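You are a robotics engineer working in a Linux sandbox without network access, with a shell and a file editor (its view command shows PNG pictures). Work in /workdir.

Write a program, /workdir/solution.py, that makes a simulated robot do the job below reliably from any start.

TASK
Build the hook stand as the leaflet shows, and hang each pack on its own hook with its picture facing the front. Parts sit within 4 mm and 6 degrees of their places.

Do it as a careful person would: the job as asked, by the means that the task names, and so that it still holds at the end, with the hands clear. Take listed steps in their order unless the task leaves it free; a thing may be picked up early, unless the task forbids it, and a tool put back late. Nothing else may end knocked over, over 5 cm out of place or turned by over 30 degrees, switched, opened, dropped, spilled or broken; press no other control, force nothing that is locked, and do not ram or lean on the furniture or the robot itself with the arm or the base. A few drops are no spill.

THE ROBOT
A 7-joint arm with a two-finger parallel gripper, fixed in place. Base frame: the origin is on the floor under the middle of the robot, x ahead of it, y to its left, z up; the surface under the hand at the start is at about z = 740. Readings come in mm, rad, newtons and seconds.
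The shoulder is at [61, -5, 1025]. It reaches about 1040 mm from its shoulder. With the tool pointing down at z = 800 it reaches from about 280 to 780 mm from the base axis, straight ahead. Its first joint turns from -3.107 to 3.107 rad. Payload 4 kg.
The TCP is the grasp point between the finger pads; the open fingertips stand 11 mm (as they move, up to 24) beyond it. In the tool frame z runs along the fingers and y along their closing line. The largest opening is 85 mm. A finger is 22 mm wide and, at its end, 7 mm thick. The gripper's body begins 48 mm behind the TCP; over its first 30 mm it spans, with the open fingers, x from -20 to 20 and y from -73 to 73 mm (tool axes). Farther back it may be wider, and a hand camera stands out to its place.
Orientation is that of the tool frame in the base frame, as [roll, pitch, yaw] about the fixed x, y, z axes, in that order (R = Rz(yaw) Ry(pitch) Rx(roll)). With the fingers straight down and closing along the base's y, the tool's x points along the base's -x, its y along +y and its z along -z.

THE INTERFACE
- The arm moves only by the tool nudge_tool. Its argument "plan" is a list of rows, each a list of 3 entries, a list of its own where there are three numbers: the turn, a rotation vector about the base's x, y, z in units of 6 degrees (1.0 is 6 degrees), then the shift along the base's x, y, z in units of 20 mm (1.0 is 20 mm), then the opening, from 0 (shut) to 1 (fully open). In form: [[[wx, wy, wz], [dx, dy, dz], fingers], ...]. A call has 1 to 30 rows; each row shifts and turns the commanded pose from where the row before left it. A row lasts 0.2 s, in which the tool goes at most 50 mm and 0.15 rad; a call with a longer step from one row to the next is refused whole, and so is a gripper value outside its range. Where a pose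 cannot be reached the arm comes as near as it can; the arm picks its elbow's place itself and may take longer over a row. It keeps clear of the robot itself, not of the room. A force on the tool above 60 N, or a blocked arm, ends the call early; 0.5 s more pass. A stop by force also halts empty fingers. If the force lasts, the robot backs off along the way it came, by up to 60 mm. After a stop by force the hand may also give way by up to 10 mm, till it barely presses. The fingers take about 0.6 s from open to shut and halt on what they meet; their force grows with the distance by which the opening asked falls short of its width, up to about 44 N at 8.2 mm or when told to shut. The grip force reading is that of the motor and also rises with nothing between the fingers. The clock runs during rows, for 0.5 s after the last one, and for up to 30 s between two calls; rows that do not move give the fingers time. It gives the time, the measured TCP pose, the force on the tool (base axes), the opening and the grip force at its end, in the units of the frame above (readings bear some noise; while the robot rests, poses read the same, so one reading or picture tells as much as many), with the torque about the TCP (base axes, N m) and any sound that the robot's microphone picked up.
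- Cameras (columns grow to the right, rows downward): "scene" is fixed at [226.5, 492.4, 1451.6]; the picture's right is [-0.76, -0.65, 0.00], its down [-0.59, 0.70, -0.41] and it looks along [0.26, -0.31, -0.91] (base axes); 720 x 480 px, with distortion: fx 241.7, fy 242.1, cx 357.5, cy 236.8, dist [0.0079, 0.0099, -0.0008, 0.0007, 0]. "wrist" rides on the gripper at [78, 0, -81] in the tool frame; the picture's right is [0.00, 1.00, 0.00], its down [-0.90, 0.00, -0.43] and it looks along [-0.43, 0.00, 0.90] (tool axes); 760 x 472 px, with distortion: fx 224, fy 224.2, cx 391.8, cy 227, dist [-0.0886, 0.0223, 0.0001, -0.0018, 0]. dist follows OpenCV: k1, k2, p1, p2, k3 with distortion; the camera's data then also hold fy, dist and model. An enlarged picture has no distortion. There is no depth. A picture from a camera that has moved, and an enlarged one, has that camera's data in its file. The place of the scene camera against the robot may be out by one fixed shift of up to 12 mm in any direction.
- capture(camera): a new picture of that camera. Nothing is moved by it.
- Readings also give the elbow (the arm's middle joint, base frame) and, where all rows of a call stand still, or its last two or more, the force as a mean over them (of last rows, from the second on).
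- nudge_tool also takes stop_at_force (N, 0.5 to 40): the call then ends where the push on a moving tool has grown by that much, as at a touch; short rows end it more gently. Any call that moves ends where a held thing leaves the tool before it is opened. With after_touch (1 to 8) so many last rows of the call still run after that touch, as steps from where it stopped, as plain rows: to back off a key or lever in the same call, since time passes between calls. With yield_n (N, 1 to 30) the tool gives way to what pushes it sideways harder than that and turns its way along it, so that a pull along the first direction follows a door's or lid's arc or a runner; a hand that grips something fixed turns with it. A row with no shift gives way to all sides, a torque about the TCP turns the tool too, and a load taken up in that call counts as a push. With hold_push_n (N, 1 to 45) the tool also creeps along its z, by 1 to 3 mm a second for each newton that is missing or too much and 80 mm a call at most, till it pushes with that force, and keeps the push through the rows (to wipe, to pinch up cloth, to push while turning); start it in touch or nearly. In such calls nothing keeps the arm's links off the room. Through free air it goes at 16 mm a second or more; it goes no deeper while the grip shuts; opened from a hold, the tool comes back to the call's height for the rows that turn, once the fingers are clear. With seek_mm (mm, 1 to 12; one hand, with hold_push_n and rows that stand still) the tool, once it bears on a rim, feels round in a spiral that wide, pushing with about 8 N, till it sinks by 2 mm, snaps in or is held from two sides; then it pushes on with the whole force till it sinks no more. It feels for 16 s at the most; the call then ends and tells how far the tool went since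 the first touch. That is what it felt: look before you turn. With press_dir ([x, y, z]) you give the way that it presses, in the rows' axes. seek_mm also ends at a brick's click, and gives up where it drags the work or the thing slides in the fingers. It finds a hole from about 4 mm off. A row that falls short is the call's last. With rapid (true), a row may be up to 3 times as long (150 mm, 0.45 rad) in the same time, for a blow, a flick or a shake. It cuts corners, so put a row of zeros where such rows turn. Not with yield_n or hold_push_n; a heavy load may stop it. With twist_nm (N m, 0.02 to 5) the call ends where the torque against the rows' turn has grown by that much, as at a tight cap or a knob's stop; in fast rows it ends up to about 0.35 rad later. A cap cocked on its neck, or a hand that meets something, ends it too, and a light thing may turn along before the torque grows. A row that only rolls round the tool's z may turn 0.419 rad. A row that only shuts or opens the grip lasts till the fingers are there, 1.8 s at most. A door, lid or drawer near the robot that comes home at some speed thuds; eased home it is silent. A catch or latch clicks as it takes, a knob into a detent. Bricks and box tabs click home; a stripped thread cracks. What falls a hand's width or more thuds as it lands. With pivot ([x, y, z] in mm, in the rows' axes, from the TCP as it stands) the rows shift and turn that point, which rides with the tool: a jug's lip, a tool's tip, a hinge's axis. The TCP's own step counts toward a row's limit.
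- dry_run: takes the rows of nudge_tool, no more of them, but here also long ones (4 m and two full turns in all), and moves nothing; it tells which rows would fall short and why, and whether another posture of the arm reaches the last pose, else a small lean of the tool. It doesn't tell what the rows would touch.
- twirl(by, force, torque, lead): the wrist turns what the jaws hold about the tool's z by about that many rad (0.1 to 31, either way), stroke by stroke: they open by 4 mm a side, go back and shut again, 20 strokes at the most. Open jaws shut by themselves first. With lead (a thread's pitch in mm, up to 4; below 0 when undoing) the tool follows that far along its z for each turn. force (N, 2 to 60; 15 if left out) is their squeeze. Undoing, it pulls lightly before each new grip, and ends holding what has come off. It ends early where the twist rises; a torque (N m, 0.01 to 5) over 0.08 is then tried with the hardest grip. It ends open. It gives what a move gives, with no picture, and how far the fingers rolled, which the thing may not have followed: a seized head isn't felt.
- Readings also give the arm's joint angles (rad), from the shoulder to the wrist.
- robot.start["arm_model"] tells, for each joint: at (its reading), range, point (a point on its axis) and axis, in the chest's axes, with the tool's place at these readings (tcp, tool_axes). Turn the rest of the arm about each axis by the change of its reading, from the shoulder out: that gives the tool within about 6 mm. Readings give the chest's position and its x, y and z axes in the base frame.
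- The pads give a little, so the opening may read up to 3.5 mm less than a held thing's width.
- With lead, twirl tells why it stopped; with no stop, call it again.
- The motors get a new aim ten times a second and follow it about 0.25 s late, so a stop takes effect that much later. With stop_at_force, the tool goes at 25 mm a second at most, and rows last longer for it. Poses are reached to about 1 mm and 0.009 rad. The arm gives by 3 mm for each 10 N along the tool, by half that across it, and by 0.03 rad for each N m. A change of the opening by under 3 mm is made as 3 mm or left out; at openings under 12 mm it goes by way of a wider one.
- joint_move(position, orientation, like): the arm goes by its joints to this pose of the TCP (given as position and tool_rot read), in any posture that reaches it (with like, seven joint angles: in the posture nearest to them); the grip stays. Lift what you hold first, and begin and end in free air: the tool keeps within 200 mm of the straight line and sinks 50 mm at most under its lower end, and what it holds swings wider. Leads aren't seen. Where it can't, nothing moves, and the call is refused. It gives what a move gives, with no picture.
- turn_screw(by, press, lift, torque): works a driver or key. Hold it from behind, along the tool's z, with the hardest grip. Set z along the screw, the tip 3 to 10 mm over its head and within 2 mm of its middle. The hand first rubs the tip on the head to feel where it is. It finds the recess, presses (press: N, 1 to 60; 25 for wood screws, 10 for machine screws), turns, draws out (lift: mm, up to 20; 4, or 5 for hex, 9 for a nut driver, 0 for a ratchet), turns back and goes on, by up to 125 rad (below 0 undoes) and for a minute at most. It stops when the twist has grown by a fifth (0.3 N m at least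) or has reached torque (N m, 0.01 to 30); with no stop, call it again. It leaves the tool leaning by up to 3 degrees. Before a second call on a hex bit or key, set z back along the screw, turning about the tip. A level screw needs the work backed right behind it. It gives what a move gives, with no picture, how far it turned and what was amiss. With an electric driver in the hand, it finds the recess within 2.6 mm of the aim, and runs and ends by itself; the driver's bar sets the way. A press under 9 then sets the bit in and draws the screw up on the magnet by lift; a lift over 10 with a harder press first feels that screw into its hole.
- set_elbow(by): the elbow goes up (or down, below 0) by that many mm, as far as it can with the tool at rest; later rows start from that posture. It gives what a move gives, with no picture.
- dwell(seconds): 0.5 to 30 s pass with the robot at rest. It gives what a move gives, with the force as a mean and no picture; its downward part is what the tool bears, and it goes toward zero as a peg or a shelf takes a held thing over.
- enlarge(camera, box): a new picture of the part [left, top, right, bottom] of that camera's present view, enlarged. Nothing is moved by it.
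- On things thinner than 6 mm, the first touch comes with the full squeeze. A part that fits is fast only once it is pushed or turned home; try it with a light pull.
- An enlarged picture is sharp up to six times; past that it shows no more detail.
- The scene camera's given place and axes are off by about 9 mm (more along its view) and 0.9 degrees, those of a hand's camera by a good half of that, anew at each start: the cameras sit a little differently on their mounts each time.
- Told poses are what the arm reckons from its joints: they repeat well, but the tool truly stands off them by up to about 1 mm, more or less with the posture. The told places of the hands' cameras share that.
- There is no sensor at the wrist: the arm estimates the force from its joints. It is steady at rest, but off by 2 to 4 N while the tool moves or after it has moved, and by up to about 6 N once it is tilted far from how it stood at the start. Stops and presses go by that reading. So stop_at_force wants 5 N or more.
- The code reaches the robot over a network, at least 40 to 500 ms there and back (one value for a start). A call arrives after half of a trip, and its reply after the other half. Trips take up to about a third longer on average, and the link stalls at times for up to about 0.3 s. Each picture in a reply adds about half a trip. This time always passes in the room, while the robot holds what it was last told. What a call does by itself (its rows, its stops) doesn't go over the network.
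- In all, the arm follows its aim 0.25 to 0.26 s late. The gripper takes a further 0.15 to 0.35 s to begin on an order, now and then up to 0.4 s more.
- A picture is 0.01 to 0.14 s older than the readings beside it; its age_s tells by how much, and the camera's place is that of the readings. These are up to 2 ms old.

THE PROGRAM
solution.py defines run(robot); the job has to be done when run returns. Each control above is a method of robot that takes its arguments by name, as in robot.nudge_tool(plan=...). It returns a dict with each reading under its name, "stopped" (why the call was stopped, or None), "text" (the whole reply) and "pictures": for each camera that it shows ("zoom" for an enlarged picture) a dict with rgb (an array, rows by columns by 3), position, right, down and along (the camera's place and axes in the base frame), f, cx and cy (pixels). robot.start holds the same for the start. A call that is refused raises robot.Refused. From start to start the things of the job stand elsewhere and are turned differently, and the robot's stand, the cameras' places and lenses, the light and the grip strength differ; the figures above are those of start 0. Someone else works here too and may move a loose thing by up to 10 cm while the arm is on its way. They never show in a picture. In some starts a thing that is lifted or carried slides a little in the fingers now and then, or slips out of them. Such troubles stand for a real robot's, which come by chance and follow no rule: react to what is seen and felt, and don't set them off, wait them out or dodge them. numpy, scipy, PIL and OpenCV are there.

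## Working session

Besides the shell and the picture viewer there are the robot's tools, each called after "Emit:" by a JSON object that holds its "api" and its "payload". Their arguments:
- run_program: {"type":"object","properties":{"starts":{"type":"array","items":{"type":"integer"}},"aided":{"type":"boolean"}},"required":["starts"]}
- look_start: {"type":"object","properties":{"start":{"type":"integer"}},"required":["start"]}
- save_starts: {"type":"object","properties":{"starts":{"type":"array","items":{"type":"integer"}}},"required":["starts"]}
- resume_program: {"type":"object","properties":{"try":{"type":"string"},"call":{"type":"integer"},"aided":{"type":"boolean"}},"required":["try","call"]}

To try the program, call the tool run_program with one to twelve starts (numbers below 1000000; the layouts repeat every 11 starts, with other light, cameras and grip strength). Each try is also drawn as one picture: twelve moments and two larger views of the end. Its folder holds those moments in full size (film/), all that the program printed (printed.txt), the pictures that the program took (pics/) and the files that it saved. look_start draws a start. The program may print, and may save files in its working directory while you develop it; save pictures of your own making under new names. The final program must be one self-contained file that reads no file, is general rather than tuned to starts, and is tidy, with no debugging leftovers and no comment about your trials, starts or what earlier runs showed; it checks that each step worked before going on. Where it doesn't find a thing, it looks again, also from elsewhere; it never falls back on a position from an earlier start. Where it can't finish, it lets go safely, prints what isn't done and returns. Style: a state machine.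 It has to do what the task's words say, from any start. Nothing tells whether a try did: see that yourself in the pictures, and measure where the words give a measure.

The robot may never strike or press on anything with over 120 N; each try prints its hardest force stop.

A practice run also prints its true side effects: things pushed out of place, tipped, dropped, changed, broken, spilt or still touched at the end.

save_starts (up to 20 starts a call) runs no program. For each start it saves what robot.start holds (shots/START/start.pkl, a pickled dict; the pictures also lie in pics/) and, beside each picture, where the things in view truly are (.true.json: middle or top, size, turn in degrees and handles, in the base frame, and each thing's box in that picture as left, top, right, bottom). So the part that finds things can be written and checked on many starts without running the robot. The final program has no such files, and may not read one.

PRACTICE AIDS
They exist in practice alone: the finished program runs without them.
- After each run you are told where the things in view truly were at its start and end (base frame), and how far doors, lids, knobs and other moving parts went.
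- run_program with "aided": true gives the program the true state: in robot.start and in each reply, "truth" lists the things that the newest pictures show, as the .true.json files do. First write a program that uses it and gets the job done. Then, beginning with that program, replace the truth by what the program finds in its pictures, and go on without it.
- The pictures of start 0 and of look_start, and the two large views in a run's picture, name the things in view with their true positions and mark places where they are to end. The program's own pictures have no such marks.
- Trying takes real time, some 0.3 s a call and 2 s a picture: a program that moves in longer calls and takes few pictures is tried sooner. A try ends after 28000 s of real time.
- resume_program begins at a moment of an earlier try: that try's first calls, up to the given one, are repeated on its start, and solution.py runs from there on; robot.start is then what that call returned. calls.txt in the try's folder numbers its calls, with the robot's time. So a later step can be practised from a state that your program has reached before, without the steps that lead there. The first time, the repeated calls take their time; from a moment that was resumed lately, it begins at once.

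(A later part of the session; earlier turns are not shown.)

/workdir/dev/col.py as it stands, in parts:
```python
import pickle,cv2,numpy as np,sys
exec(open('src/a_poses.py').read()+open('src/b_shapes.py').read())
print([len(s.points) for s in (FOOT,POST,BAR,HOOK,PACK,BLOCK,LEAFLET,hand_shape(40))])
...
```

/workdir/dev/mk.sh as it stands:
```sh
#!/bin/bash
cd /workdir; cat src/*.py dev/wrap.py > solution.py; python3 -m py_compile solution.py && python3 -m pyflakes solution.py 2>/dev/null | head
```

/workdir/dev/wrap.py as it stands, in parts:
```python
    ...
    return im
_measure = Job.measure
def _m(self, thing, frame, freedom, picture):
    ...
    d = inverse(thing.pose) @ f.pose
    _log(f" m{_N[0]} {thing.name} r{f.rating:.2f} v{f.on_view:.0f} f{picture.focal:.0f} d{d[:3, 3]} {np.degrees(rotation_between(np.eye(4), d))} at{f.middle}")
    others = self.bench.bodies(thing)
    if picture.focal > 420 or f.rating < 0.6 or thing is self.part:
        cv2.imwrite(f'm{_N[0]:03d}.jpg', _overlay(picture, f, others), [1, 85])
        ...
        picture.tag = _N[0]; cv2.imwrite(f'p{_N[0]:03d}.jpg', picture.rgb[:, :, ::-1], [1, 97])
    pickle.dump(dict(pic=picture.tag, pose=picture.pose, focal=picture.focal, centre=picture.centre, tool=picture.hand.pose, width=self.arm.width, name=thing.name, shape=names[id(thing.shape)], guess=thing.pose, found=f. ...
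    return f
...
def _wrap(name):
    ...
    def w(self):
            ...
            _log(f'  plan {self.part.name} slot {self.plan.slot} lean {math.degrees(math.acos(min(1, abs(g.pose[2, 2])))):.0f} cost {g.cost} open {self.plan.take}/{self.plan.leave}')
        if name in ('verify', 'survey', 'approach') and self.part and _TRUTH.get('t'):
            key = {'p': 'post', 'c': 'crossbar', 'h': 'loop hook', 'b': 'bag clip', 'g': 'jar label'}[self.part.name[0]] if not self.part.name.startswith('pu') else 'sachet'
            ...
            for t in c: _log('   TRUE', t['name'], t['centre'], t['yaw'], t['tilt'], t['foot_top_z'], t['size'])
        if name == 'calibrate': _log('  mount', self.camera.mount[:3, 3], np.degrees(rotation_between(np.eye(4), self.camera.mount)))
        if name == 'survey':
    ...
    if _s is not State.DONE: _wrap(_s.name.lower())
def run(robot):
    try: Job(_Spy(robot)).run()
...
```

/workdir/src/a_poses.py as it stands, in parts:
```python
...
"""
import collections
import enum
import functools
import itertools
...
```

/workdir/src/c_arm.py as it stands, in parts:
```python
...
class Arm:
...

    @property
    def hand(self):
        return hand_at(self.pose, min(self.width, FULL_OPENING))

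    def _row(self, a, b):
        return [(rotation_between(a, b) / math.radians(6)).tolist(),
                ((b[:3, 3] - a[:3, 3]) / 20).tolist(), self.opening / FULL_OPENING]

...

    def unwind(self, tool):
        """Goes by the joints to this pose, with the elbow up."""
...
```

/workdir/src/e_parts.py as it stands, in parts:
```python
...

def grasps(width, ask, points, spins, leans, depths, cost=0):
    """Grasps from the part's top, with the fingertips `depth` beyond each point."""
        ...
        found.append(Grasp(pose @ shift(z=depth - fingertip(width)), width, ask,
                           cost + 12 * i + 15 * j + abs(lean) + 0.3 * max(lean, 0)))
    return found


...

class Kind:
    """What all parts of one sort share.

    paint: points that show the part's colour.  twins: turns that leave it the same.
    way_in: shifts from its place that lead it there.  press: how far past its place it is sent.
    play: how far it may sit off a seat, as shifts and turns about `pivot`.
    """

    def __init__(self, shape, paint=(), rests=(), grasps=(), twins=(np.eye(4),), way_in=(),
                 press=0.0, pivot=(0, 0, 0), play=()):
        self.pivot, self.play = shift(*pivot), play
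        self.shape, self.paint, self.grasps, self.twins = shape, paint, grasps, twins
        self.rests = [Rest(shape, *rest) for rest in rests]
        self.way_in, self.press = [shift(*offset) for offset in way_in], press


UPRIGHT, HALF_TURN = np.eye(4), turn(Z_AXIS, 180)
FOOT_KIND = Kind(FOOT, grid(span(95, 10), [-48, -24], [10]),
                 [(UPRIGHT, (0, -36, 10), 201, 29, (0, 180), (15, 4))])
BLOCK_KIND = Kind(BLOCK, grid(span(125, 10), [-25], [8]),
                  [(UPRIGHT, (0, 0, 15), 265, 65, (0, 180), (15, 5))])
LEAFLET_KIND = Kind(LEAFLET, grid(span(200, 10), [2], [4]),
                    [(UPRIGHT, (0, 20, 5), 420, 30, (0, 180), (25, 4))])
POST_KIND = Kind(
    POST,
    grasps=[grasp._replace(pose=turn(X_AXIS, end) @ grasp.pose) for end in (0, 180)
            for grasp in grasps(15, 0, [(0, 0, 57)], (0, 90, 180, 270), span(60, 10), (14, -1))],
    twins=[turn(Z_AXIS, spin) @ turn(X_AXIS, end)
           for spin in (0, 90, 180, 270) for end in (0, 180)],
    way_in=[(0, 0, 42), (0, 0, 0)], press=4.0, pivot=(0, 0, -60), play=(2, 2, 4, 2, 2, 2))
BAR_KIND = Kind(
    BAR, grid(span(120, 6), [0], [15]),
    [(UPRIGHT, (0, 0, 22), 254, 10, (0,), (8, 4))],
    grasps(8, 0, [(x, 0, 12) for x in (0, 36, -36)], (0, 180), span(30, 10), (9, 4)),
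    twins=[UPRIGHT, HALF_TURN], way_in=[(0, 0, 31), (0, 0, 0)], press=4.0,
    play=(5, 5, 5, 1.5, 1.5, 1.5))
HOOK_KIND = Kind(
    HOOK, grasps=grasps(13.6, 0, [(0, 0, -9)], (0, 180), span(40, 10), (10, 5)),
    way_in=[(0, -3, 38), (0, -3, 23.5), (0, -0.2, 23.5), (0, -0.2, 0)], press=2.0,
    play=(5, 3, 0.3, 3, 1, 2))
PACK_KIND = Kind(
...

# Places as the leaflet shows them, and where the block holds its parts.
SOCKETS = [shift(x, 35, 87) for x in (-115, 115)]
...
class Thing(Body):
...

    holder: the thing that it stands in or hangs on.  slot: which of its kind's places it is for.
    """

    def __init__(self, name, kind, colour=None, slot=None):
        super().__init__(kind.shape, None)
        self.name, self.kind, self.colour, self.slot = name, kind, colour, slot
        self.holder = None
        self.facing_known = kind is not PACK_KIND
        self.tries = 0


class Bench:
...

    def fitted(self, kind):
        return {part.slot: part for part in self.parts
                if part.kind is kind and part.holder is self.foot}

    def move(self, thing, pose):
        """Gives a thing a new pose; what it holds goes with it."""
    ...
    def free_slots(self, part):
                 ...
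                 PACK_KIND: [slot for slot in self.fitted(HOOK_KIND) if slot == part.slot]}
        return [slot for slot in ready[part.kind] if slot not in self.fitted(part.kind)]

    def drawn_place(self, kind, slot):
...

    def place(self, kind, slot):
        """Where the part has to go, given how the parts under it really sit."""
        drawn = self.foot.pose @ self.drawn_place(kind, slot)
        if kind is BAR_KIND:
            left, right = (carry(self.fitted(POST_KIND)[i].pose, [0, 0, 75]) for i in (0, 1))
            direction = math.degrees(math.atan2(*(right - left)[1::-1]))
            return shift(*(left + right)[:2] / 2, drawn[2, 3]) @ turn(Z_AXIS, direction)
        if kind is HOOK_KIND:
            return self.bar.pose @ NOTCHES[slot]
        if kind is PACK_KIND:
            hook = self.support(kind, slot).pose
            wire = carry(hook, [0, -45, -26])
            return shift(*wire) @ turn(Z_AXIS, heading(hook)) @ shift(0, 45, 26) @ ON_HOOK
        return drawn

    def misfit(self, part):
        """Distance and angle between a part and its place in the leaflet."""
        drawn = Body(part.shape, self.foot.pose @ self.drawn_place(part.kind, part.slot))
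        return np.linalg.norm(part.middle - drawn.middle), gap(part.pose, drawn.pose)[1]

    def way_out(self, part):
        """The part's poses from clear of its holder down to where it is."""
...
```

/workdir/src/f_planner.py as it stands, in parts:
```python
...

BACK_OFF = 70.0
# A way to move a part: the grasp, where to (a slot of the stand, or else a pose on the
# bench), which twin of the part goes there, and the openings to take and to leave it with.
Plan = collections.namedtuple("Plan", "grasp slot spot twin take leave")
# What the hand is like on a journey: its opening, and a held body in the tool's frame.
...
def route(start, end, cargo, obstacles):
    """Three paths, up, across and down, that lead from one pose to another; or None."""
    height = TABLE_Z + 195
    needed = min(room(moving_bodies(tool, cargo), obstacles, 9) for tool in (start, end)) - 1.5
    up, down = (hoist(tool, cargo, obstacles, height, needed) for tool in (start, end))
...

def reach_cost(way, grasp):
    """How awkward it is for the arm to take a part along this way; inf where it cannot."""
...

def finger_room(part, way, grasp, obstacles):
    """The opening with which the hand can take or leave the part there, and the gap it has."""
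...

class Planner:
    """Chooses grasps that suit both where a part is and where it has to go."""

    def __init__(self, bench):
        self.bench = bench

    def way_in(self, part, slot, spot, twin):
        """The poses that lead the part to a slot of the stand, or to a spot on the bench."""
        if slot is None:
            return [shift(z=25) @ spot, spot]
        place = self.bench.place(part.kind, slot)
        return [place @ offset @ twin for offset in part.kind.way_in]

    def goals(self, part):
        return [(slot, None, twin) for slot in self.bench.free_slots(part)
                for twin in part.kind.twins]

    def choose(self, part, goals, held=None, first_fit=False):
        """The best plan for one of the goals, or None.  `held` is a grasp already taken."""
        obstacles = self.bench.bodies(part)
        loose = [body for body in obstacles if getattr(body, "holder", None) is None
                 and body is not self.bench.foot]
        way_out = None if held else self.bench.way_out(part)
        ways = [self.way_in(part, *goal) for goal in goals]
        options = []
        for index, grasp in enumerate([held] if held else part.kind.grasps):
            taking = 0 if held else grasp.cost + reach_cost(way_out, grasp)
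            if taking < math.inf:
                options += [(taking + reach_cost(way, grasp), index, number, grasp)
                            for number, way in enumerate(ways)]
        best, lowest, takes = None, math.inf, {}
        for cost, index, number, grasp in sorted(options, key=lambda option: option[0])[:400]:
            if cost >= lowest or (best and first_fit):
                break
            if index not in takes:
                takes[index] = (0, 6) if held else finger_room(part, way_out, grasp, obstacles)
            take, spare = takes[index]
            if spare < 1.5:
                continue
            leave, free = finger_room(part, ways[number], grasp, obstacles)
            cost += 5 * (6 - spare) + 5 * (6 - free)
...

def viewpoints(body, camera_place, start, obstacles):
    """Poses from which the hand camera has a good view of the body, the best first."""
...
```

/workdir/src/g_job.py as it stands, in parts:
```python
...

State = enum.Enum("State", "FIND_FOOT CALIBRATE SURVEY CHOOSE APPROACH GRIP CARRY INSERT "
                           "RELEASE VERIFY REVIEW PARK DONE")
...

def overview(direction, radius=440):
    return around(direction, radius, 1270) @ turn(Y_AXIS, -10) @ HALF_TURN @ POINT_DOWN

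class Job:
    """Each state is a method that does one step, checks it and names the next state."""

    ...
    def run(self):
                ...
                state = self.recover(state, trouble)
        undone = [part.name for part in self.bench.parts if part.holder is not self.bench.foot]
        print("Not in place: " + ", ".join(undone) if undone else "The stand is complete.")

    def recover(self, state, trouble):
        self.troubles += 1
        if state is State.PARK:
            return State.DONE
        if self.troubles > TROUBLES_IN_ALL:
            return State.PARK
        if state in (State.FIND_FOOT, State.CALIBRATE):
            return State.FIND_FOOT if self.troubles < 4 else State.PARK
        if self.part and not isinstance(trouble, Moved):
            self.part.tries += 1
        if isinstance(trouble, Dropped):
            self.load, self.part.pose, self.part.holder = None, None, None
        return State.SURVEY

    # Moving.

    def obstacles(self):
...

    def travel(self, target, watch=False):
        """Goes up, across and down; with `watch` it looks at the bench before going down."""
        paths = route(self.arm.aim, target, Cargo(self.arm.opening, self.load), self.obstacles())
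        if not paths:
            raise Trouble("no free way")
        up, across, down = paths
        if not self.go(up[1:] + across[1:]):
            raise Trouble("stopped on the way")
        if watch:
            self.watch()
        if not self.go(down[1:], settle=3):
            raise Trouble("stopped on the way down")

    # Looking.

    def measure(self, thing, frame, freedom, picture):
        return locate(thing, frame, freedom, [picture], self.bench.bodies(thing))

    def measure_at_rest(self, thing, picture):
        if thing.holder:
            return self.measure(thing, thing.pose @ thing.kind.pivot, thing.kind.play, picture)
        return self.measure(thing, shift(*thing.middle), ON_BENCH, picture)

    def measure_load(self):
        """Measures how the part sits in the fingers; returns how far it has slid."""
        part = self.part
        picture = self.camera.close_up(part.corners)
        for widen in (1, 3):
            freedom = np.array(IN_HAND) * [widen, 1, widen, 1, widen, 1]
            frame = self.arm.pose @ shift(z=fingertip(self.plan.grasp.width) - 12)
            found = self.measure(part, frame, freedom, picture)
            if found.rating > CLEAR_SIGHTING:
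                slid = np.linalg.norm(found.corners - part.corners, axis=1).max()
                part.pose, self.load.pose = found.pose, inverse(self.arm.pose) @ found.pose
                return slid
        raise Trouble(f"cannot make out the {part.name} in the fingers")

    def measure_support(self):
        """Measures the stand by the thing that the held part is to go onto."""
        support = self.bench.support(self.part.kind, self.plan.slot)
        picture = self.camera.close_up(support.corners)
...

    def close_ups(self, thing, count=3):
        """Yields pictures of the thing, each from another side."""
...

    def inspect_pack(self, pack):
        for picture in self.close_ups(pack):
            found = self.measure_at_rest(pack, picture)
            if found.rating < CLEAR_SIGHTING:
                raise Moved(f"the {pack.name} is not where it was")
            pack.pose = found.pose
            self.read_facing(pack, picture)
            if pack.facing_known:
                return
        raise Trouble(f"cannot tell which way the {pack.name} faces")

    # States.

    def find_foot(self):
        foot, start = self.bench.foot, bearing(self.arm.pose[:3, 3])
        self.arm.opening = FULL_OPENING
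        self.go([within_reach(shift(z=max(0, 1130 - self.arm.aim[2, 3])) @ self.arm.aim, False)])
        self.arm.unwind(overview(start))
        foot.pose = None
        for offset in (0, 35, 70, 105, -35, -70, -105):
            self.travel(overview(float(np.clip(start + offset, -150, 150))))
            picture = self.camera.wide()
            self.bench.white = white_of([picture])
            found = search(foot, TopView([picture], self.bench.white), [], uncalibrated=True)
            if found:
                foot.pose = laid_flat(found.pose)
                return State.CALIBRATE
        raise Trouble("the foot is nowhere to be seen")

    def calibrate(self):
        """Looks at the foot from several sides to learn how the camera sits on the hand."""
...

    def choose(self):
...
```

```bash
cd /workdir; cp -r src /tmp/src_v1; python3 - <<'EOF'
# ---------------- arm
p='src/c_arm.py'; s=open(p).read()
s=s.replace('''    def _row(self, a, b):''','''    @property
    def swivel(self):
        """How far (rad) the joints are from the posture with the elbow up."""
        return np.abs(self.joints - posture(self.pose)[0]).max()

    def _row(self, a, b):''')
s=s.replace('''    def unwind(self, tool):''','''    def raise_elbow(self):
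        self._read(self.robot.set_elbow(by=250))
        self.aim = self.pose.copy()

    def unwind(self, tool):''')
open(p,'w').write(s)

# ---------------- parts
p='src/e_parts.py'; s=open(p).read()
s=s.replace("cost + 12 * i + 15 * j","30 * i + 15 * j").replace("leans, depths, cost=0):","leans, depths):")
a=s.index("class Kind:"); b=s.index("# Places as the leaflet shows them")
s=s[:a]+'''class Kind:
    """What all parts of one sort share.

    paint: points that show the part's colour.  twins: turns that leave it the same.
    way_in: shifts from its place that lead it there.  press: how far past its place it is sent.
    guard: the force (N) at which that move is given up.
    play: how far it may sit off a seat, as shifts and turns about `pivot`, where it is borne.
    """

    def __init__(self, shape, paint=(), rests=(), grasps=(), twins=(np.eye(4),), way_in=(),
                 press=0.0, guard=14, pivot=(0, 0, 0), play=()):
        self.shape, self.paint, self.grasps, self.twins = shape, paint, grasps, twins
        self.rests = [Rest(shape, *rest) for rest in rests]
        self.way_in, self.press, self.guard = [shift(*offset) for offset in way_in], press, guard
        self.pivot, self.play = shift(*pivot), play


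UPRIGHT, HALF_TURN = np.eye(4), turn(Z_AXIS, 180)
FOOT_KIND = Kind(
    FOOT, grid(span(95, 10), [-48, -24], [10]), [(UPRIGHT, (0, -36, 10), 201, 29, (0, 180), (15, 4))],
    [grasp for x in (-115, 115)
     for grasp in grasps(24, 0, [(x, 35, 26)], (0, 90, 180, 270), span(20, 10), [6])])
BLOCK_KIND = Kind(BLOCK, grid(span(125, 10), [-25], [8]),
                  [(UPRIGHT, (0, 0, 15), 265, 65, (0, 180), (15, 5))])
LEAFLET_KIND = Kind(LEAFLET, grid(span(200, 10), [2], [4]),
                    [(UPRIGHT, (0, 20, 5), 420, 30, (0, 180), (25, 4))])
POST_KIND = Kind(
    POST, grasps=grasps(15, 0, [(0, 0, 57)], (0, 90, 180, 270), span(60, 10), (14, -1)),
    twins=[turn(Z_AXIS, spin) @ turn(X_AXIS, end)
           for end in (0, 180) for spin in (0, 90, 180, 270)],
    way_in=[(0, 0, 42), (0, 0, 0)], press=3.0, pivot=(0, 0, -60), play=(3, 3, 4, 2, 2, 2))
BAR_KIND = Kind(
    BAR, grid(span(120, 6), [0], [15]),
    [(UPRIGHT, (0, 0, 22), 254, 10, (0,), (8, 4))],
    grasps(8, 0, [(x, 0, 12) for x in (0, 25, -25)], (0, 180), span(30, 10), (9, 4)),
    twins=[UPRIGHT, HALF_TURN], way_in=[(0, 0, 31), (0, 0, 0)], press=3.0,
    play=(5, 5, 5, 1.5, 1.5, 1.5))
HOOK_KIND = Kind(
    HOOK, grasps=grasps(13.6, 0, [(0, 0, -9)], (0, 180), span(40, 10), (10, 5)),
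    way_in=[(0, -3, 38), (0, -3, 23.5), (0, -0.2, 23.5), (0, -0.2, 0)], press=2.0,
    play=(5, 4, 0.5, 5, 1, 2))
PACK_KIND = Kind(
    PACK, grid([-19, 19], [0], [80, 89, 99]),
    [(UPRIGHT, (0, 0, 75), 46, 22, (0, 45, 90, 135), (20, 24))],
    grasps(46, 43, [(0, 0, 62)], (90, 270), span(50, 10), (6, -5)),
    way_in=[(0, -53, 6), (0, -30, 6), (0, -20, 4.5), (0, 0, 4), (0, 0, 0.5)], guard=8,
    pivot=(0, 0, 94), play=(5, 10, 2, 4, 3, 6))

'''+s[b:]
s=s.replace('''    holder: the thing that it stands in or hangs on.  slot: which of its kind's places it is for.
    """

    def __init__(self, name, kind, colour=None, slot=None):
        super().__init__(kind.shape, None)
        self.name, self.kind, self.colour, self.slot = name, kind, colour, slot
        self.holder = None
''','''    holder: the thing that it stands in or hangs on.  slot: which of its kind's places it is for.
    home: it has been seen to sit there as it should.
    """

    def __init__(self, name, kind, colour=None, slot=None):
        super().__init__(kind.shape, None)
        self.name, self.kind, self.colour, self.slot = name, kind, colour, slot
        self.holder, self.home = None, False
''')
a=s.index("    def fitted(self, kind):"); b=s.index("    def move(self, thing, pose):")
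s=s[:a]+'''    def fitted(self, kind):
        return {part.slot: part for part in self.parts if part.kind is kind and part.home}

'''+s[b:]
s=s.replace('''        return [slot for slot in ready[part.kind] if slot not in self.fitted(part.kind)]
''','''        taken = [other.slot for other in self.parts
                 if other is not part and other.kind is part.kind and other.holder is self.foot]
        return [slot for slot in ready[part.kind] if slot not in taken]
''')
a=s.index("    def place(self, kind, slot):"); b=s.index("    def way_out(self, part):")
s=s[:a]+'''    def place(self, kind, slot):
        """Where the part has to go; a pack goes by the way its hook really hangs."""
        drawn = self.foot.pose @ self.drawn_place(kind, slot)
        if kind is not PACK_KIND:
            return drawn
        x, _, z = carry(inverse(drawn) @ self.support(kind, slot).pose, [0, -45, -26])
        return drawn @ shift(x, 0, z - 92.5)

    def sits_well(self, part):
        """Whether the part is borne where the leaflet shows it, and level."""
        drawn = self.foot.pose @ self.drawn_place(part.kind, part.slot)
        offset = (inverse(drawn @ part.kind.pivot) @ part.pose @ part.kind.pivot)[:3, 3]
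        if part.kind is PACK_KIND:
            offset[2] += 2.5  # its weight draws the hook down
        angle = 1.2 if part.kind is BAR_KIND else 8
        return np.linalg.norm(offset) < 4 and gap(part.pose, drawn)[1] < angle

'''+s[b:]
open(p,'w').write(s)

# ---------------- planner
p='src/f_planner.py'; s=open(p).read()
s=s.replace('''# A way to move a part: the grasp, where to (a slot of the stand, or else a pose on the
# bench), which twin of the part goes there, and the openings to take and to leave it with.
Plan = collections.namedtuple("Plan", "grasp slot spot twin take leave")''','''# A way to move a part: which twin of it is taken and by which grasp, where it goes (to a slot
# of the stand, or else to a pose on the bench), and the openings to take and to leave it with.
Plan = collections.namedtuple("Plan", "twin grasp slot spot take leave")''')
a=s.index("def reach_cost("); b=s.index("def finger_room(")
s=s[:a]+'''def reach_margin(way, grasp):
    """How far inside its limits the arm stays when it takes a part along this way."""
    seat = way[-1] @ grasp.pose
    if seat[2, 2] > -0.45:
        return -math.inf
    return min(ease(seat), ease(way[0] @ grasp.pose), ease(seat @ shift(z=-BACK_OFF)))


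def reach_cost(way, grasp):
    margin = reach_margin(way, grasp)
    return 2 * max(0.0, 25 - margin) if margin > 0 else math.inf


'''+s[b:]
a=s.index("class Planner:"); b=s.index("def viewpoints(")
s=s[:a]+'''class Planner:
    """Chooses grasps that suit both where a part is and where it has to go."""

    def __init__(self, bench):
        self.bench = bench

    def way_in(self, part, slot, spot):
        """The poses that lead the part to a slot of the stand, or to a spot on the bench."""
        if slot is None:
            return [shift(z=25) @ spot, spot]
        place = self.bench.place(part.kind, slot)
        return [place @ offset for offset in part.kind.way_in]

    def goals(self, part):
        return [(slot, None) for slot in self.bench.free_slots(part)]

    def holds(self, part, held):
        """Yields the ways to hold the part, as (cost, twin, grasp, way out)."""
        for twin in part.kind.twins:
            if held:
                yield 0, twin, held._replace(pose=inverse(twin) @ held.pose), None
                continue
            way_out = [pose @ twin for pose in self.bench.way_out(part)]
            for grasp in part.kind.grasps:
                cost = grasp.cost + reach_cost(way_out, grasp)
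                if cost < math.inf:
                    yield cost, twin, grasp, way_out

    def choose(self, part, goals, held=None, first_fit=False):
        """The best plan for one of the goals, or None.  `held` is a grasp already taken."""
        obstacles = self.bench.bodies(part)
        loose = [body for body in obstacles if getattr(body, "holder", None) is None
                 and body is not self.bench.foot]
        holds, ways = list(self.holds(part, held)), [self.way_in(part, *goal) for goal in goals]
        options = sorted((hold[0] + reach_cost(way, hold[2]), index, number)
                         for index, hold in enumerate(holds) for number, way in enumerate(ways))
        best, lowest, takes = None, math.inf, {}
        for cost, index, number in options[:500]:
            if cost >= lowest or (best and first_fit):
                break
            _, twin, grasp, way_out = holds[index]
            if index not in takes:
                takes[index] = (0, 6) if held else finger_room(part, way_out, grasp, obstacles)
            take, spare = takes[index]
            if spare < 1.5:
                continue
            leave, free = finger_room(part, ways[number], grasp, obstacles)
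            cost += 5 * (6 - spare) + 5 * (6 - free)
            if free < 1.5 or cost >= lowest:
                continue
            ends = [ways[number][0]] + ([] if held else [way_out[0]])
            cargo = Cargo(grasp.width, Body(part.shape, inverse(grasp.pose)))
            if (room([Body(part.shape, pose) for pose in ways[number]], loose) > 2
                    and all(hoist(end @ grasp.pose, cargo, obstacles, CLEAR_HEIGHT, 1.5)
                            for end in ends)):
                best, lowest = Plan(twin, grasp, *goals[number], take, leave), cost
        return best

    def free_spots(self, part, rest, view):
        """Goals on bare stretches of the bench, with the part lying in this way."""
        obstacles, wood = self.bench.bodies(part), view.share("wood", TABLE_Z)
        near = bearing(self.bench.foot.middle)
        spots = sorted(grid(span(45, 5), np.arange(380, 681, 30)),
                       key=lambda spot: abs(spot[0]) * 3 + abs(spot[1] - 500))
        ground = grid(span(rest.width / 2 + 30, 6), span(rest.length / 2 + 20, 6), [0])
        goals = []
        for offset, radius in spots:
            patch = around(near + offset, radius, TABLE_Z + rest.height)
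            body = Body(part.shape, patch @ turn(Z_AXIS, 90) @ rest.pose)
            if (len(goals) < 48 and view.look_up(wood, carry(patch, ground)).min() > 0.3
                    and all(body.clearance(other, 50) >= 50 for other in obstacles)):
                angles = range(0, 360, 30) if rest.length < 100 else (90, 270)
                goals += [(None, patch @ turn(Z_AXIS, angle) @ rest.pose) for angle in angles]
        return goals

    def stopover(self, part, view, held=None):
        """A plan that sets the part down on a free spot from which it can go to its place."""
        pose, holder = part.pose, part.holder
        for rest in part.kind.rests:
            onward = []
            for goal in self.free_spots(part, rest, view):
                part.pose, part.holder = goal[1], None
                if self.choose(part, self.goals(part), first_fit=True):
                    onward.append(goal)
            part.pose, part.holder = pose, holder
            plan = self.choose(part, onward, held)
            if plan:
                return plan
        return None

    def set_down(self, part, view, held=None):
        """A plan that sets the part down anywhere where there is room."""
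        plans = (self.choose(part, self.free_spots(part, rest, view), held)
                 for rest in part.kind.rests)
        return next(filter(None, plans), None)

    def can_build_on(self, foot, margin):
        """Whether the arm reaches all places of a stand on a foot at this pose."""
        for kind, count in ((BAR_KIND, 1), (HOOK_KIND, 3), (PACK_KIND, 3), (POST_KIND, 2)):
            easy = sorted((grasp for grasp in kind.grasps if grasp.cost <= EASY_GRASP[kind]),
                          key=lambda grasp: grasp.cost)
            for slot in range(count):
                way = [foot @ self.bench.drawn_place(kind, slot) @ step for step in kind.way_in]
                if not any(reach_margin(way, grasp) > margin for grasp in easy):
                    return False
        return True

    def foot_goal(self, obstacles):
        """The nearest free pose of the foot at which the whole stand is within reach."""
        foot = self.bench.foot
        for distance, aside, spin in sorted(
                grid(np.arange(6, 121, 6), span(60, 20), span(16, 8)),
                key=lambda move: move[0] + abs(move[1]) / 20 + abs(move[2])):
            back = -distance * turn(Z_AXIS, bearing(foot.middle) + aside)[:3, 0]
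            goal = shift(*back) @ foot.pose @ turn(Z_AXIS, spin)
            if self.can_build_on(goal, 14) and all(
                    Body(FOOT, pose).clearance(other, 6) >= 6 for other in obstacles
                    for pose in subdivide([foot.pose, goal], 15, 6)):
                return goal
        return None

    def drag(self, goal):
        """A plan that takes the socket that is farther from its goal there.

        The foot swings about its other socket meanwhile.
        """
        foot = self.bench.foot
        now, then = (carry(pose, [socket[:3, 3] for socket in SOCKETS])
                     for pose in (foot.pose, goal))
        obstacles = self.bench.bodies(foot)
        for end in np.argsort(-np.linalg.norm(then - now, axis=1)):
            along = (then[end] - now[1 - end]) * (2 * end - 1)
            spot = shift(*then[end]) @ turn(Z_AXIS, math.degrees(math.atan2(along[1], along[0])))
            spot = spot @ inverse(SOCKETS[end])
            for grasp in sorted(FOOT_KIND.grasps, key=lambda grasp: grasp.cost):
                if (grasp.pose[0, 3] > 0) == end and reach_margin([spot, foot.pose], grasp) > 3:
                    (take, spare), (leave, free) = (finger_room(foot, [pose], grasp, obstacles)
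                                                    for pose in (foot.pose, spot))
                    if min(spare, free) > 1.5:
                        return Plan(UPRIGHT, grasp, None, spot, take, leave)
        return None


'''+s[b:]
s=s.replace("BACK_OFF = 70.0\n","BACK_OFF = 70.0\nCLEAR_HEIGHT = TABLE_Z + 195\nEASY_GRASP = {POST_KIND: 40, BAR_KIND: 45, HOOK_KIND: 55, PACK_KIND: 15}\n")
s=s.replace("    height = TABLE_Z + 195\n","    height = CLEAR_HEIGHT\n")
open(p,'w').write(s)

# ---------------- job
p='src/g_job.py'; s=open(p).read()
a=s.index("State = enum.Enum"); b=s.index("def overview(")
s=s[:a]+'''State = enum.Enum("State", "FIND_FOOT CALIBRATE SURVEY SET_FOOT CHOOSE APPROACH GRIP CARRY "
                           "INSERT RELEASE VERIFY REVIEW PARK DONE")
# How far things are sought from where they should be: shifts (mm) and turns (degrees).
ON_BENCH = [(8, 8, 0, 0, 0, 5), (30, 30, 0, 0, 0, 12)]
ON_STAND = [(6, 6, 0, 0, 0, 2), (30, 30, 0, 0, 0, 6)]
JUST_TAKEN = [(2, 1, 1, 0.5, 1, 0.5), (9, 1, 1, 0.5, 1, 0.5)]
IN_HAND = [(slide, 1, slide, 0.5, slide, 0.5) for slide in (2, 7, 18, 5)]
CLEAR_SIGHTING = 0.63
TRIES_PER_PART = 7
TROUBLES_IN_ALL = 25


'''+s[b:]
s=s.replace("if part.holder is not self.bench.foot]\n        print(","if not part.home]\n        print(")
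a=s.index("    def recover("); b=s.index("    # Moving.")
s=s[:a]+'''    def recover(self, state, trouble):
        self.troubles += 1
        if self.part and not isinstance(trouble, Moved):
            self.part.tries += 1
        if isinstance(trouble, Dropped):
            self.load = None
            self.part.pose, self.part.holder, self.part.home = None, None, False
        if state is State.PARK:
            return State.DONE
        if self.troubles > TROUBLES_IN_ALL:
            return State.PARK
        if state in (State.FIND_FOOT, State.CALIBRATE):
            return State.FIND_FOOT if self.troubles < 4 else State.PARK
        return State.SURVEY

'''+s[b:]
a=s.index("    def travel("); b=s.index("    def close_ups(")
s=s[:a]+'''    def travel(self, target, watch=False):
        """Goes up, across and down; with `watch` it looks at the bench before going down."""
        paths = route(self.arm.aim, target, Cargo(self.arm.opening, self.load), self.obstacles())
        if not paths:
            raise Trouble("no free way")
        up, across, down = paths
        arrived = self.go(up[1:] + across[1:])
        if self.arm.swivel > 0.9:
            self.arm.raise_elbow()
        if not arrived:
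            raise Trouble("stopped on the way")
        if watch:
            self.watch()
        if not self.go(down[1:], guard=15, settle=3):
            self.go(retreat(down, self.arm.pose))
            raise Trouble("stopped on the way down")

    # Looking.

    def measure(self, thing, frame, freedoms, picture):
        """The best fit of the thing's outline; a wider search has to do better to count."""
        best = thing
        for freedom in freedoms:
            found = locate(best, frame, freedom, [picture], self.bench.bodies(thing), rivals=6)
            if best is thing or found.rating > best.rating + 0.02:
                best = found
        return best

    def measure_at_rest(self, thing, picture):
        if thing.holder:
            return self.measure(thing, thing.pose @ thing.kind.pivot, [thing.kind.play], picture)
        return self.measure(thing, shift(*thing.middle), ON_BENCH, picture)

    def measure_load(self, freedoms=IN_HAND):
        """Measures how the part sits in the fingers; returns how far it has slid."""
        part = self.part
        frame = self.arm.pose @ shift(z=fingertip(self.plan.grasp.width) - 12)
        found = self.measure(part, frame, freedoms, self.camera.close_up(part.corners))
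        if found.rating < CLEAR_SIGHTING:
            raise Trouble(f"cannot make out the {part.name} in the fingers")
        slid = np.linalg.norm(found.corners - part.corners, axis=1).max()
        part.pose, self.load.pose = found.pose, inverse(self.arm.pose) @ found.pose
        return slid

    def measure_stand(self, support):
        """Measures where the stand is, by its foot or by a part of it."""
        foot, picture = self.bench.foot, self.camera.close_up(support.corners)
        if support.kind is HOOK_KIND:
            found = self.measure_at_rest(support, picture)
        else:
            found = self.measure(support, shift(*support.middle), ON_STAND, picture)
        if found.rating < CLEAR_SIGHTING:
            raise Moved(f"the {support.name} is not where it was")
        if support.kind is HOOK_KIND:
            self.bench.move(foot, shift(*(found.pose - support.pose)[:2, 3]) @ foot.pose)
            support.pose = found.pose
        else:
            self.bench.move(foot, found.pose @ inverse(support.pose) @ foot.pose)

    def on_view(self, thing, picture):
        """Whether the picture shows enough of the thing to judge where it is."""
        length = sum(outline.weights.sum()
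                     for outline in outlines(thing, [picture], self.bench.bodies(thing)))
        return length > 2.5 * thing.shape.radius and picture.inside(picture.project(thing.middle))

    def watch(self):
        """Makes sure that the things in view still stand where they did."""
        picture = self.camera.wide()
        for thing in self.obstacles():
            if isinstance(thing, Thing) and not thing.holder and self.on_view(thing, picture):
                found = self.measure(thing, shift(*thing.middle), ON_BENCH[:1], picture)
                if found.rating < 0.55 or gap(found.pose, thing.pose)[0] > 6:
                    raise Moved(f"the {thing.name} is not where it was")

'''+s[b:]
s=s.replace('''class Job:
''','''def retreat(path, tool):
    """The poses of the path that the tool has passed, the latest first."""
    left = gap(tool, path[-1])[0]
    return [path[0], *(pose for pose in path[1:] if gap(pose, path[-1])[0] > left)][::-1]


class Job:
''')
a=s.index("    def inspect_pack("); b=s.index("    # States.")
s=s[:a]+'''    def inspect_pack(self, pack):
        for picture in self.close_ups(pack):
            found = self.measure_at_rest(pack, picture)
            if found.rating < CLEAR_SIGHTING:
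                raise Moved(f"the {pack.name} is not where it was")
            pack.pose = found.pose
            self.read_facing(pack, picture)
            if pack.facing_known:
                return
        raise Trouble(f"cannot tell which way the {pack.name} faces")

    # Handling.

    def hover_over(self, thing, plan):
        """Brings the open hand near its grasp and measures the thing from there."""
        self.arm.opening = plan.take
        self.travel(thing.pose @ plan.grasp.pose @ shift(z=-BACK_OFF), watch=True)
        picture = self.camera.close_up(thing.corners, 20)
        found = self.measure_at_rest(thing, picture)
        if found.rating < CLEAR_SIGHTING or gap(found.pose, thing.pose)[0] > 10:
            raise Moved(f"the {thing.name} is not where it was")
        self.bench.move(thing, found.pose)
        return picture

    def take(self, thing):
        """Shuts the fingers on the thing; where that fails, the hand draws back."""
        grasp = self.plan.grasp
        seat = thing.pose @ grasp.pose
        self.go([seat @ shift(z=-BACK_OFF)], step=15, settle=0)
        if self.go([seat], step=8, guard=10):
            self.arm.set_opening(grasp.ask)
            if self.gripping():
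                return
        self.let_go(self.plan.take)
        raise Trouble(f"could not take hold of the {thing.name}")

    def let_go(self, opening):
        self.arm.set_opening(opening)
        self.load = None
        self.go([self.arm.aim @ shift(z=-20), self.arm.aim @ shift(z=-BACK_OFF)], step=12, settle=3)

    def adopt(self, plan):
        """Takes up a plan; from now on the part is known by the twin that the plan uses."""
        self.plan = plan
        self.part.pose = self.part.pose @ plan.twin
        if self.load:
            self.load.pose = self.load.pose @ plan.twin
        return State.CARRY if self.load else State.APPROACH

    def way_in(self):
        return self.planner.way_in(self.part, self.plan.slot, self.plan.spot)

    def held_grasp(self):
        return self.plan.grasp._replace(pose=inverse(self.load.pose))

'''+s[b:]
s=s.replace('''        self.arm.unwind(overview(start))
''','''        for offset in (0, 25, -25, 50):
            if self.arm.swivel > 0.9:
                with contextlib.suppress(self.robot.Refused):
                    self.arm.unwind(overview(start + offset))
''')
a=s.index("    def choose(self):"); b=s.index("def run(robot):")
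s=s[:a]+'''    def set_foot(self):
        """Draws the foot nearer by its sockets, since the stand would be out of reach."""
        foot, planner = self.bench.foot, self.planner
        self.part = None
        foot.tries += 1
        goal = planner.foot_goal(self.bench.bodies(foot))
        for _ in SOCKETS if goal is not None else ():
            self.plan = planner.drag(goal)
            if not self.plan:
                break
            self.hover_over(foot, self.plan)
            self.take(foot)
            self.go([self.plan.spot @ self.plan.grasp.pose], step=5, guard=25)
            self.bench.move(foot, laid_flat(self.arm.pose @ inverse(self.plan.grasp.pose)))
            self.let_go(self.plan.leave)
            self.measure_stand(foot)
        return State.CHOOSE

    def choose(self):
        """Takes the next part in the leaflet's order and plans its move."""
        bench, planner = self.bench, self.planner
        if self.load:
            return self.replan()
        if (not any(part.holder is bench.foot for part in bench.parts) and bench.foot.tries < 3
                and not planner.can_build_on(bench.foot.pose, 6)):
            return State.SET_FOOT
        for step in bench.steps:
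            parts = [part for part in step if not part.home and part.pose is not None
                     and part.tries < TRIES_PER_PART and bench.free_slots(part)]
            # The middle pack goes first, while there is room beside its hook.
            parts.sort(key=lambda part: (part.tries, part.slot != 1, radius_of(part.middle)))
            for self.part in parts:
                if not self.part.facing_known:
                    self.inspect_pack(self.part)
                plan = planner.choose(self.part, planner.goals(self.part))
                if plan:
                    return self.adopt(plan)
            for self.part in parts:
                plan = planner.stopover(self.part, self.view)
                if plan:
                    self.part.tries += 1
                    return self.adopt(plan)
        self.part = None
        return State.REVIEW

    def replan(self):
        """Plans anew for the part as it now sits in the fingers."""
        part, planner, held = self.part, self.planner, self.held_grasp()
        plan = None
        if part.tries < TRIES_PER_PART:
            plan = (planner.choose(part, planner.goals(part), held)
                    or planner.stopover(part, self.view, held))
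        plan = plan or planner.set_down(part, self.view, held)
        if not plan:
            print(f"CHOOSE: nowhere to put the {part.name}")
            return State.PARK
        return self.adopt(plan)

    def approach(self):
        part = self.part
        picture = self.hover_over(part, self.plan)
        if part.kind is PACK_KIND and self.read_facing(part, picture):
            return State.CHOOSE
        way_out, obstacles = self.bench.way_out(part), self.bench.bodies(part)
        if finger_room(part, way_out, self.plan.grasp, obstacles)[1] < 0.5:
            part.tries += 1
            return State.CHOOSE
        return State.GRIP

    def grip(self):
        """Takes the part, looks whether it sits in the fingers as meant, and lifts it clear."""
        part = self.part
        self.take(part)
        self.load = Body(part.shape, inverse(self.plan.grasp.pose))
        part.pose = self.arm.pose @ self.load.pose
        try:
            self.measure_load(JUST_TAKEN)
        except Trouble:
            self.let_go(self.plan.take)
            raise
        way = [pose @ inverse(self.load.pose) for pose in self.bench.way_out(part)]
        if not self.go(way[-2::-1], step=8, guard=14):
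            self.go(way[-1:], step=8, guard=14)
            self.let_go(self.plan.take)
            raise Trouble(f"the {part.name} does not come free")
        part.holder = None
        return State.CARRY

    def carry(self):
        self.travel(self.way_in()[0] @ inverse(self.load.pose), watch=True)
        return State.INSERT

    def insert(self):
        """Measures part and place, leads the part in gently and checks that it has arrived."""
        part, kind = self.part, self.part.kind
        if self.measure_load() > 10:
            return State.CHOOSE
        if self.plan.slot is not None:
            self.measure_stand(self.bench.support(kind, self.plan.slot))
        way = self.way_in()
        tools = [pose @ inverse(self.load.pose) for pose in way]
        press = shift(z=-kind.press if self.plan.slot is not None else -1)
        self.go(tools[:1], step=10)
        self.go([tool for tool in tools[1:-1] for _ in range(3)] + [press @ tools[-1]],
                step=6, guard=kind.guard, settle=3)
        self.measure_load()
        if gap(part.pose @ kind.pivot, way[-1] @ kind.pivot)[0] < 5:
            return State.RELEASE
        print(f"INSERT: the {part.name} did not go in")
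        part.tries += 1
        back = [tool for tool in retreat(tools, self.arm.pose) for _ in range(2)]
        if not self.go(back, step=6, guard=10):
            return State.RELEASE  # it is wedged in its place, and settles once it is free
        return State.INSERT if part.tries < TRIES_PER_PART else State.CHOOSE

    def release(self):
        part = self.part
        part.pose = self.way_in()[-1]
        if self.plan.slot is not None:
            part.slot, part.holder = self.plan.slot, self.bench.foot
        self.let_go(self.plan.leave)
        return State.VERIFY

    def verify(self):
        """Looks whether the part has stayed where it was put."""
        part, bench = self.part, self.bench
        first = self.camera.close_up(part.corners, 20)
        seen = False
        for picture in itertools.chain([first], self.close_ups(part, 2)):
            found = self.measure_at_rest(part, picture)
            if found.rating > CLEAR_SIGHTING:
                seen = True
                if part.holder:
                    part.pose = found.pose
                    if not bench.sits_well(part):
                        self.measure_stand(bench.foot)
                        part.pose = found.pose
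                    part.home = bench.sits_well(part)
                if part.home and part.kind in (POST_KIND, BAR_KIND):
                    part.pose = bench.place(part.kind, part.slot)
                if part.home or not part.holder:
                    return State.CHOOSE
        if not seen:
            raise Dropped(f"the {part.name} did not stay where it was put")
        print(f"VERIFY: the {part.name} does not sit well")
        part.tries += 1
        return State.CHOOSE

    def review(self):
        return State.PARK

    def park(self):
        """Lets go of what is still held, just above the bench, and takes the hand away."""
        if self.load:
            down = shift(z=TABLE_Z - self.part.lowest) @ self.arm.aim
            with contextlib.suppress(Trouble):
                self.go([down], step=8, guard=8)
            self.let_go(self.plan.grasp.width + 16)
        self.travel(overview(bearing(self.arm.pose[:3, 3])))
        return State.DONE


'''+s[b:]
open(p,'w').write(s)
p='src/a_poses.py'; s=open(p).read()
s=s.replace("import collections\n","import collections\nimport contextlib\n"); open(p,'w').write(s)

# ---------------- dev
p='dev/wrap.py'; s=open(p).read()
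s=s.replace('''    others = self.bench.bodies(thing)
    if picture''','''    tr = None
    if _TRUTH.get('t'):
        key = {'po': 'post', 'cr': 'crossbar', 'fo': 'foot', 'bl': 'bag clip', 'gr': 'jar label', 'pu': 'sachet', 'ho': 'hook block' if 'block' in thing.name else 'loop hook'}[thing.name[:2]]
        c = sorted([t for t in _TRUTH['t'] if key in t['name']], key=lambda t: np.linalg.norm(f.middle - t['centre']))
        if c:
            tr = c[0]; e = f.middle - tr['centre']
            if abs(picture.focal - _WIDE[0]) > 0.01 or np.abs(e).max() > 5: _log(f"      err{e} tilt {math.degrees(math.acos(min(1, abs(f.pose[2, 2])))):.1f}/{tr['tilt']} yaw {heading(f.pose):.0f}/{tr['yaw']:.0f}")
    others = self.bench.bodies(thing)
    if picture''')
s=s.replace("white=self.bench.white, others=","white=self.bench.white, truth=tr, others=")
s=s.replace("_measure = Job.measure","""_WIDE = [0]; _wide = Camera.wide
def _w(self):
    p = _wide(self); _WIDE[0] = p.focal; return p
Camera.wide = _w
_measure = Job.measure""")
s=s.replace("if picture.focal > 420 or f.rating < 0.6 or thing is self.part:","if abs(picture.focal - _WIDE[0]) > 0.01 or f.rating < 0.66:")
s=s.replace("""_log(f" m{_N[0]} {thing.name} r""","""_log(f" {'w' if abs(picture.focal - _WIDE[0]) < 0.01 else 'm'}{_N[0]} {thing.name} r""")
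a=s.index("        if name in ('verify', 'survey', 'approach')"); b=s.index("        if name == 'calibrate'")
s=s[:a]+'''        if name == 'park' and _TRUTH.get('t'):
            self.camera.wide()
        if name in ('park', 'survey') and _TRUTH.get('t'):
            _log('   TRUE', [(t['name'][:9], [int(v) for v in t['centre']], int(t['yaw']), t['tilt']) for t in _TRUTH['t'] if any(k in t['name'] for k in ('post', 'bar', 'loop', 'pack', 'foot'))])
'''+s[b:]
open(p,'w').write(s)
EOF
cat > dev/t7.py <<'EOF'
exec(open('/workdir/dev/lib.py').read())
NAMES={'foot':'stand foot','hook block':'hook block','crossbar':'crossbar','blue pack':'bag clip pack','green pack':'jar label pack','purple pack':'drying sachet pack'}
def bench_of(s):
    L=pickle.load(open(f'runs/008_start{s}/log.pkl','rb'))
    T={t['name']:t for l in L for t in l['truth']}
    B=Bench()
    for th in (B.foot,B.block,B.bar,*B.packs): th.pose=tpose(T[NAMES[th.name]])
    for p,o in zip(B.posts+B.hooks,BLOCK_HOLES+BLOCK_RAIL): p.pose=B.block.pose@o; p.holder=B.block
    B.leaflets=[Body(LEAFLET,tpose(T['leaflet'],(0,-96,0)))]
    m=pickle.load(open(f'runs/008_start{s}/mount.pkl','rb'))
    P=[Picture(l,hand_at(l['tool'],l['width']),m) for l in L[:3]]
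    B.view=TopView(P,white_of(P))
    return B
def desc(part,plan,Pl):
    g=plan.grasp; lean=math.degrees(math.acos(min(1,abs(g.pose[2,2]))))*-np.sign(g.pose[2,0])*np.sign(g.pose[2,2])
    w=Pl.way_in(part,plan.slot,plan.spot)
    return f"{part.name[:2]}{plan.slot if plan.slot is not None else '_SPOT'} l{lean:.0f} c{g.cost:.0f} o{plan.take-g.width:.0f}/{plan.leave-g.width:.0f} e{ease(part.pose@plan.twin@g.pose):.0f}/{reach_margin(w,g):.0f}"
def simulate(B):
    Pl=Planner(B); line=''; ok=True
    if not Pl.can_build_on(B.foot.pose,6):
        g=Pl.foot_goal(B.bodies(B.foot))
        if g is None: line+='NOGOAL '
        else:
            line+='DRAG %.0f/%.0f '%gap(g,B.foot.pose)
            for k in range(2):
                pl=Pl.drag(g)
                if pl is None: line+='NODRAG '; break
                B.move(B.foot,pl.spot)
    for step in B.steps:
        for k in range(8):
            parts=sorted([p for p in step if not p.home],key=lambda p:(p.slot!=1,radius_of(p.middle)))
            if not parts: break
            for part in parts:
                plan=Pl.choose(part,Pl.goals(part))
                if plan: break
            if not plan:
                for part in parts:
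                    plan=Pl.stopover(part,B.view)
                    if plan: break
            if not plan:
                line+=f'| {part.name[:4]} NONE '; ok=False; part.slot=B.free_slots(part)[0]; part.pose=B.place(part.kind,part.slot); part.holder=B.foot; part.home=True; continue
            line+='| '+desc(part,plan,Pl)+' '; g=plan.grasp; part.pose=part.pose@plan.twin; w=Pl.way_in(part,plan.slot,plan.spot)
            if route(B.way_out(part)[0]@g.pose,w[0]@g.pose,Cargo(g.width,Body(part.shape,inverse(g.pose))),B.bodies(part)) is None: line+='NOROUTE '; ok=False
            part.pose=w[-1]; part.holder=None
            if plan.slot is not None: part.slot=plan.slot; part.holder=B.foot; part.home=True
            if route(w[-1]@g.pose@shift(z=-BACK_OFF),around(bearing(B.foot.middle),440,1100)@HALF_TURN@POINT_DOWN,Cargo(plan.leave,None),B.bodies()) is None: line+='NOLEAVE '; ok=False
    return ok,line
if __name__=='__main__':
  for s in range(11):
    t0=time.time(); ok,line=simulate(bench_of(s)); print(s,line,round(time.time()-t0,1),flush=True)
EOF
dev/mk.sh; python3 dev/t7.py | cut -c1-400
```

```text
0 | po0 l-0 c0 o22/22 e79/67 | po1 l-0 c0 o22/22 e89/83 | cr0 l-0 c0 o22/22 e17/73 | ho0 l-10 c10 o22/22 e46/50 | ho1 l-0 c0 o22/22 e30/73 | ho2 l-0 c0 o22/22 e42/76 | gr1 l-0 c0 o22/22 e51/68 | bl0 l-0 c15 o22/22 e71/77 | pu2 l-0 c15 o22/22 e89/68  2.6
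1 DRAG 6/16 | po1 l10 c13 o22/22 e84/76 | po0 l20 c26 o22/22 e63/60 | cr0 l-30 c45 o22/22 e64/29 | ho2 l-0 c0 o22/22 e53/1 | ho1 l10 c13 o22/22 e32/3 | ho0 l20 c26 o22/22 e10/8 | gr1 l-20 c20 o22/22 e18/30 | pu2 l-0 c15 o22/22 e82/44 | bl0 l10 c28 o22/8 e68/66  1.6
2 | po0 l10 c13 o22/22 e62/41 | po1 l20 c26 o22/22 e71/32 | cr0 l-0 c0 o22/22 e33/39 | ho0 l-0 c0 o22/22 e62/28 | ho1 l-0 c0 o22/22 e78/39 | ho2 l-0 c0 o22/22 e71/42 | pu2 l10 c13 o22/22 e57/49 | bl0 l-0 c0 o22/22 e20/71 | gr_SPOT l-50 c50 o14/22 e25/64 | gr1 l-0 c15 o22/8 e54/71  10.9
3 | po0 l-0 c0 o22/22 e60/49 | po1 l10 c13 o22/22 e69/51 | cr0 l-0 c0 o22/22 e32/57 | ho0 l-0 c0 o22/22 e47/50 | ho1 l-0 c0 o22/22 e61/56 | ho2 l-0 c0 o22/22 e77/56 | pu2 l-0 c0 o22/22 e54/9 | bl0 l-0 c0 o22/22 e84/2 | gr_SPOT l-0 c0 o22/22 e66/58 | gr1 l-0 c15 o22/8 e61/7  12.8
4 | po0 l10 c13 o22/22 e83/30 | po1 l10 c13 o22/22 e37/49 | cr0 l-0 c0 o22/22 e78/60 | ho2 l-0 c0 o22/22 e53/77 | ho1 l-0 c0 o22/22 e68/59 | ho0 l10 c13 o22/22 e48/65 | gr1 l10 c13 o22/22 e67/56 | pu2 l-30 c30 o22/8 e47/43 | bl_SPOT l-30 c30 o22/22 e31/83 | bl0 l-0 c15 o22/22 e61/6  16.2
5 | po1 l-0 c0 o22/22 e89/66 | po0 l-10 c10 o22/22 e88/21 | cr0 l-0 c0 o22/22 e32/25 | ho2 l-0 c0 o22/22 e30/55 | ho1 l-0 c0 o22/22 e41/24 | ho0 l-10 c10 o22/22 e24/25 | gr1 l-0 c0 o22/22 e19/37 | bl0 l-0 c15 o22/22 e80/26 | pu2 l-0 c15 o22/22 e83/75  1.4
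6 | po1 l-0 c0 o22/22 e85/60 | po0 l-10 c10 o22/22 e46/38 | cr0 l-0 c0 o22/22 e33/28 | ho1 l-0 c0 o22/22 e38/28 | ho2 l-0 c0 o22/22 e52/46 | ho0 l10 c13 o22/22 e31/29 | gr1 l-10 c10 o22/22 e63/24 | bl0 l-0 c15 o22/22 e89/27 | pu2 l-0 c15 o22/22 e64/73  1.5
7 | po0 l-0 c0 o22/22 e70/37 | po1 l10 c13 o22/22 e79/66 | cr0 l-0 c0 o22/22 e45/58 | ho0 l-0 c0 o22/22 e45/44 | ho1 l-0 c0 o22/22 e59/57 | ho2 l-0 c0 o22/22 e75/61 | pu2 l-0 c0 o22/22 e21/24 | gr_SPOT l-10 c10 o22/22 e27/48 | gr1 l-0 c15 o22/8 e48/13 | blue NONE  22.9
8 | po0 l-0 c0 o22/22 e81/78 | po1 l10 c13 o22/22 e87/75 | cr0 l-0 c0 o22/22 e56/66 | ho0 l-0 c0 o22/22 e40/70 | ho1 l-0 c0 o22/22 e54/65 | ho2 l-0 c0 o22/22 e70/56 | pu2 l-0 c0 o22/22 e32/17 | bl0 l-10 c10 o22/22 e29/7 | gr_SPOT l-30 c30 o22/22 e34/78 | gr1 l-0 c15 o22/8 e54/39  9.7
9 | po1 l10 c13 o22/22 e70/62 | po0 l-20 c20 o22/22 e40/36 | cr0 l-30 c45 o22/22 e59/19 | ho1 l-40 c55 o22/22 e20/30 | ho0 l40 c52 o22/22 e20/30 | ho2 l-20 c20 o22/22 e17/11 | gr1 l-30 c30 o22/8 e48/12 | pu2 l-0 c15 o22/22 e89/28 | bl0 l-10 c25 o22/8 e16/32  1.6
10 | po0 l-0 c0 o22/22 e87/52 | po1 l-0 c0 o22/22 e93/73 | cr0 l-0 c0 o22/22 e23/64 | ho0 l-0 c0 o22/22 e24/57 | ho1 l-0 c0 o22/22 e36/63 | ho2 l-0 c0 o22/22 e49/66 | gr1 l-0 c0 o22/22 e65/75 | pu2 l-0 c15 o22/22 e79/75 | bl0 l-0 c15 o22/22 e82/77  1.5
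```

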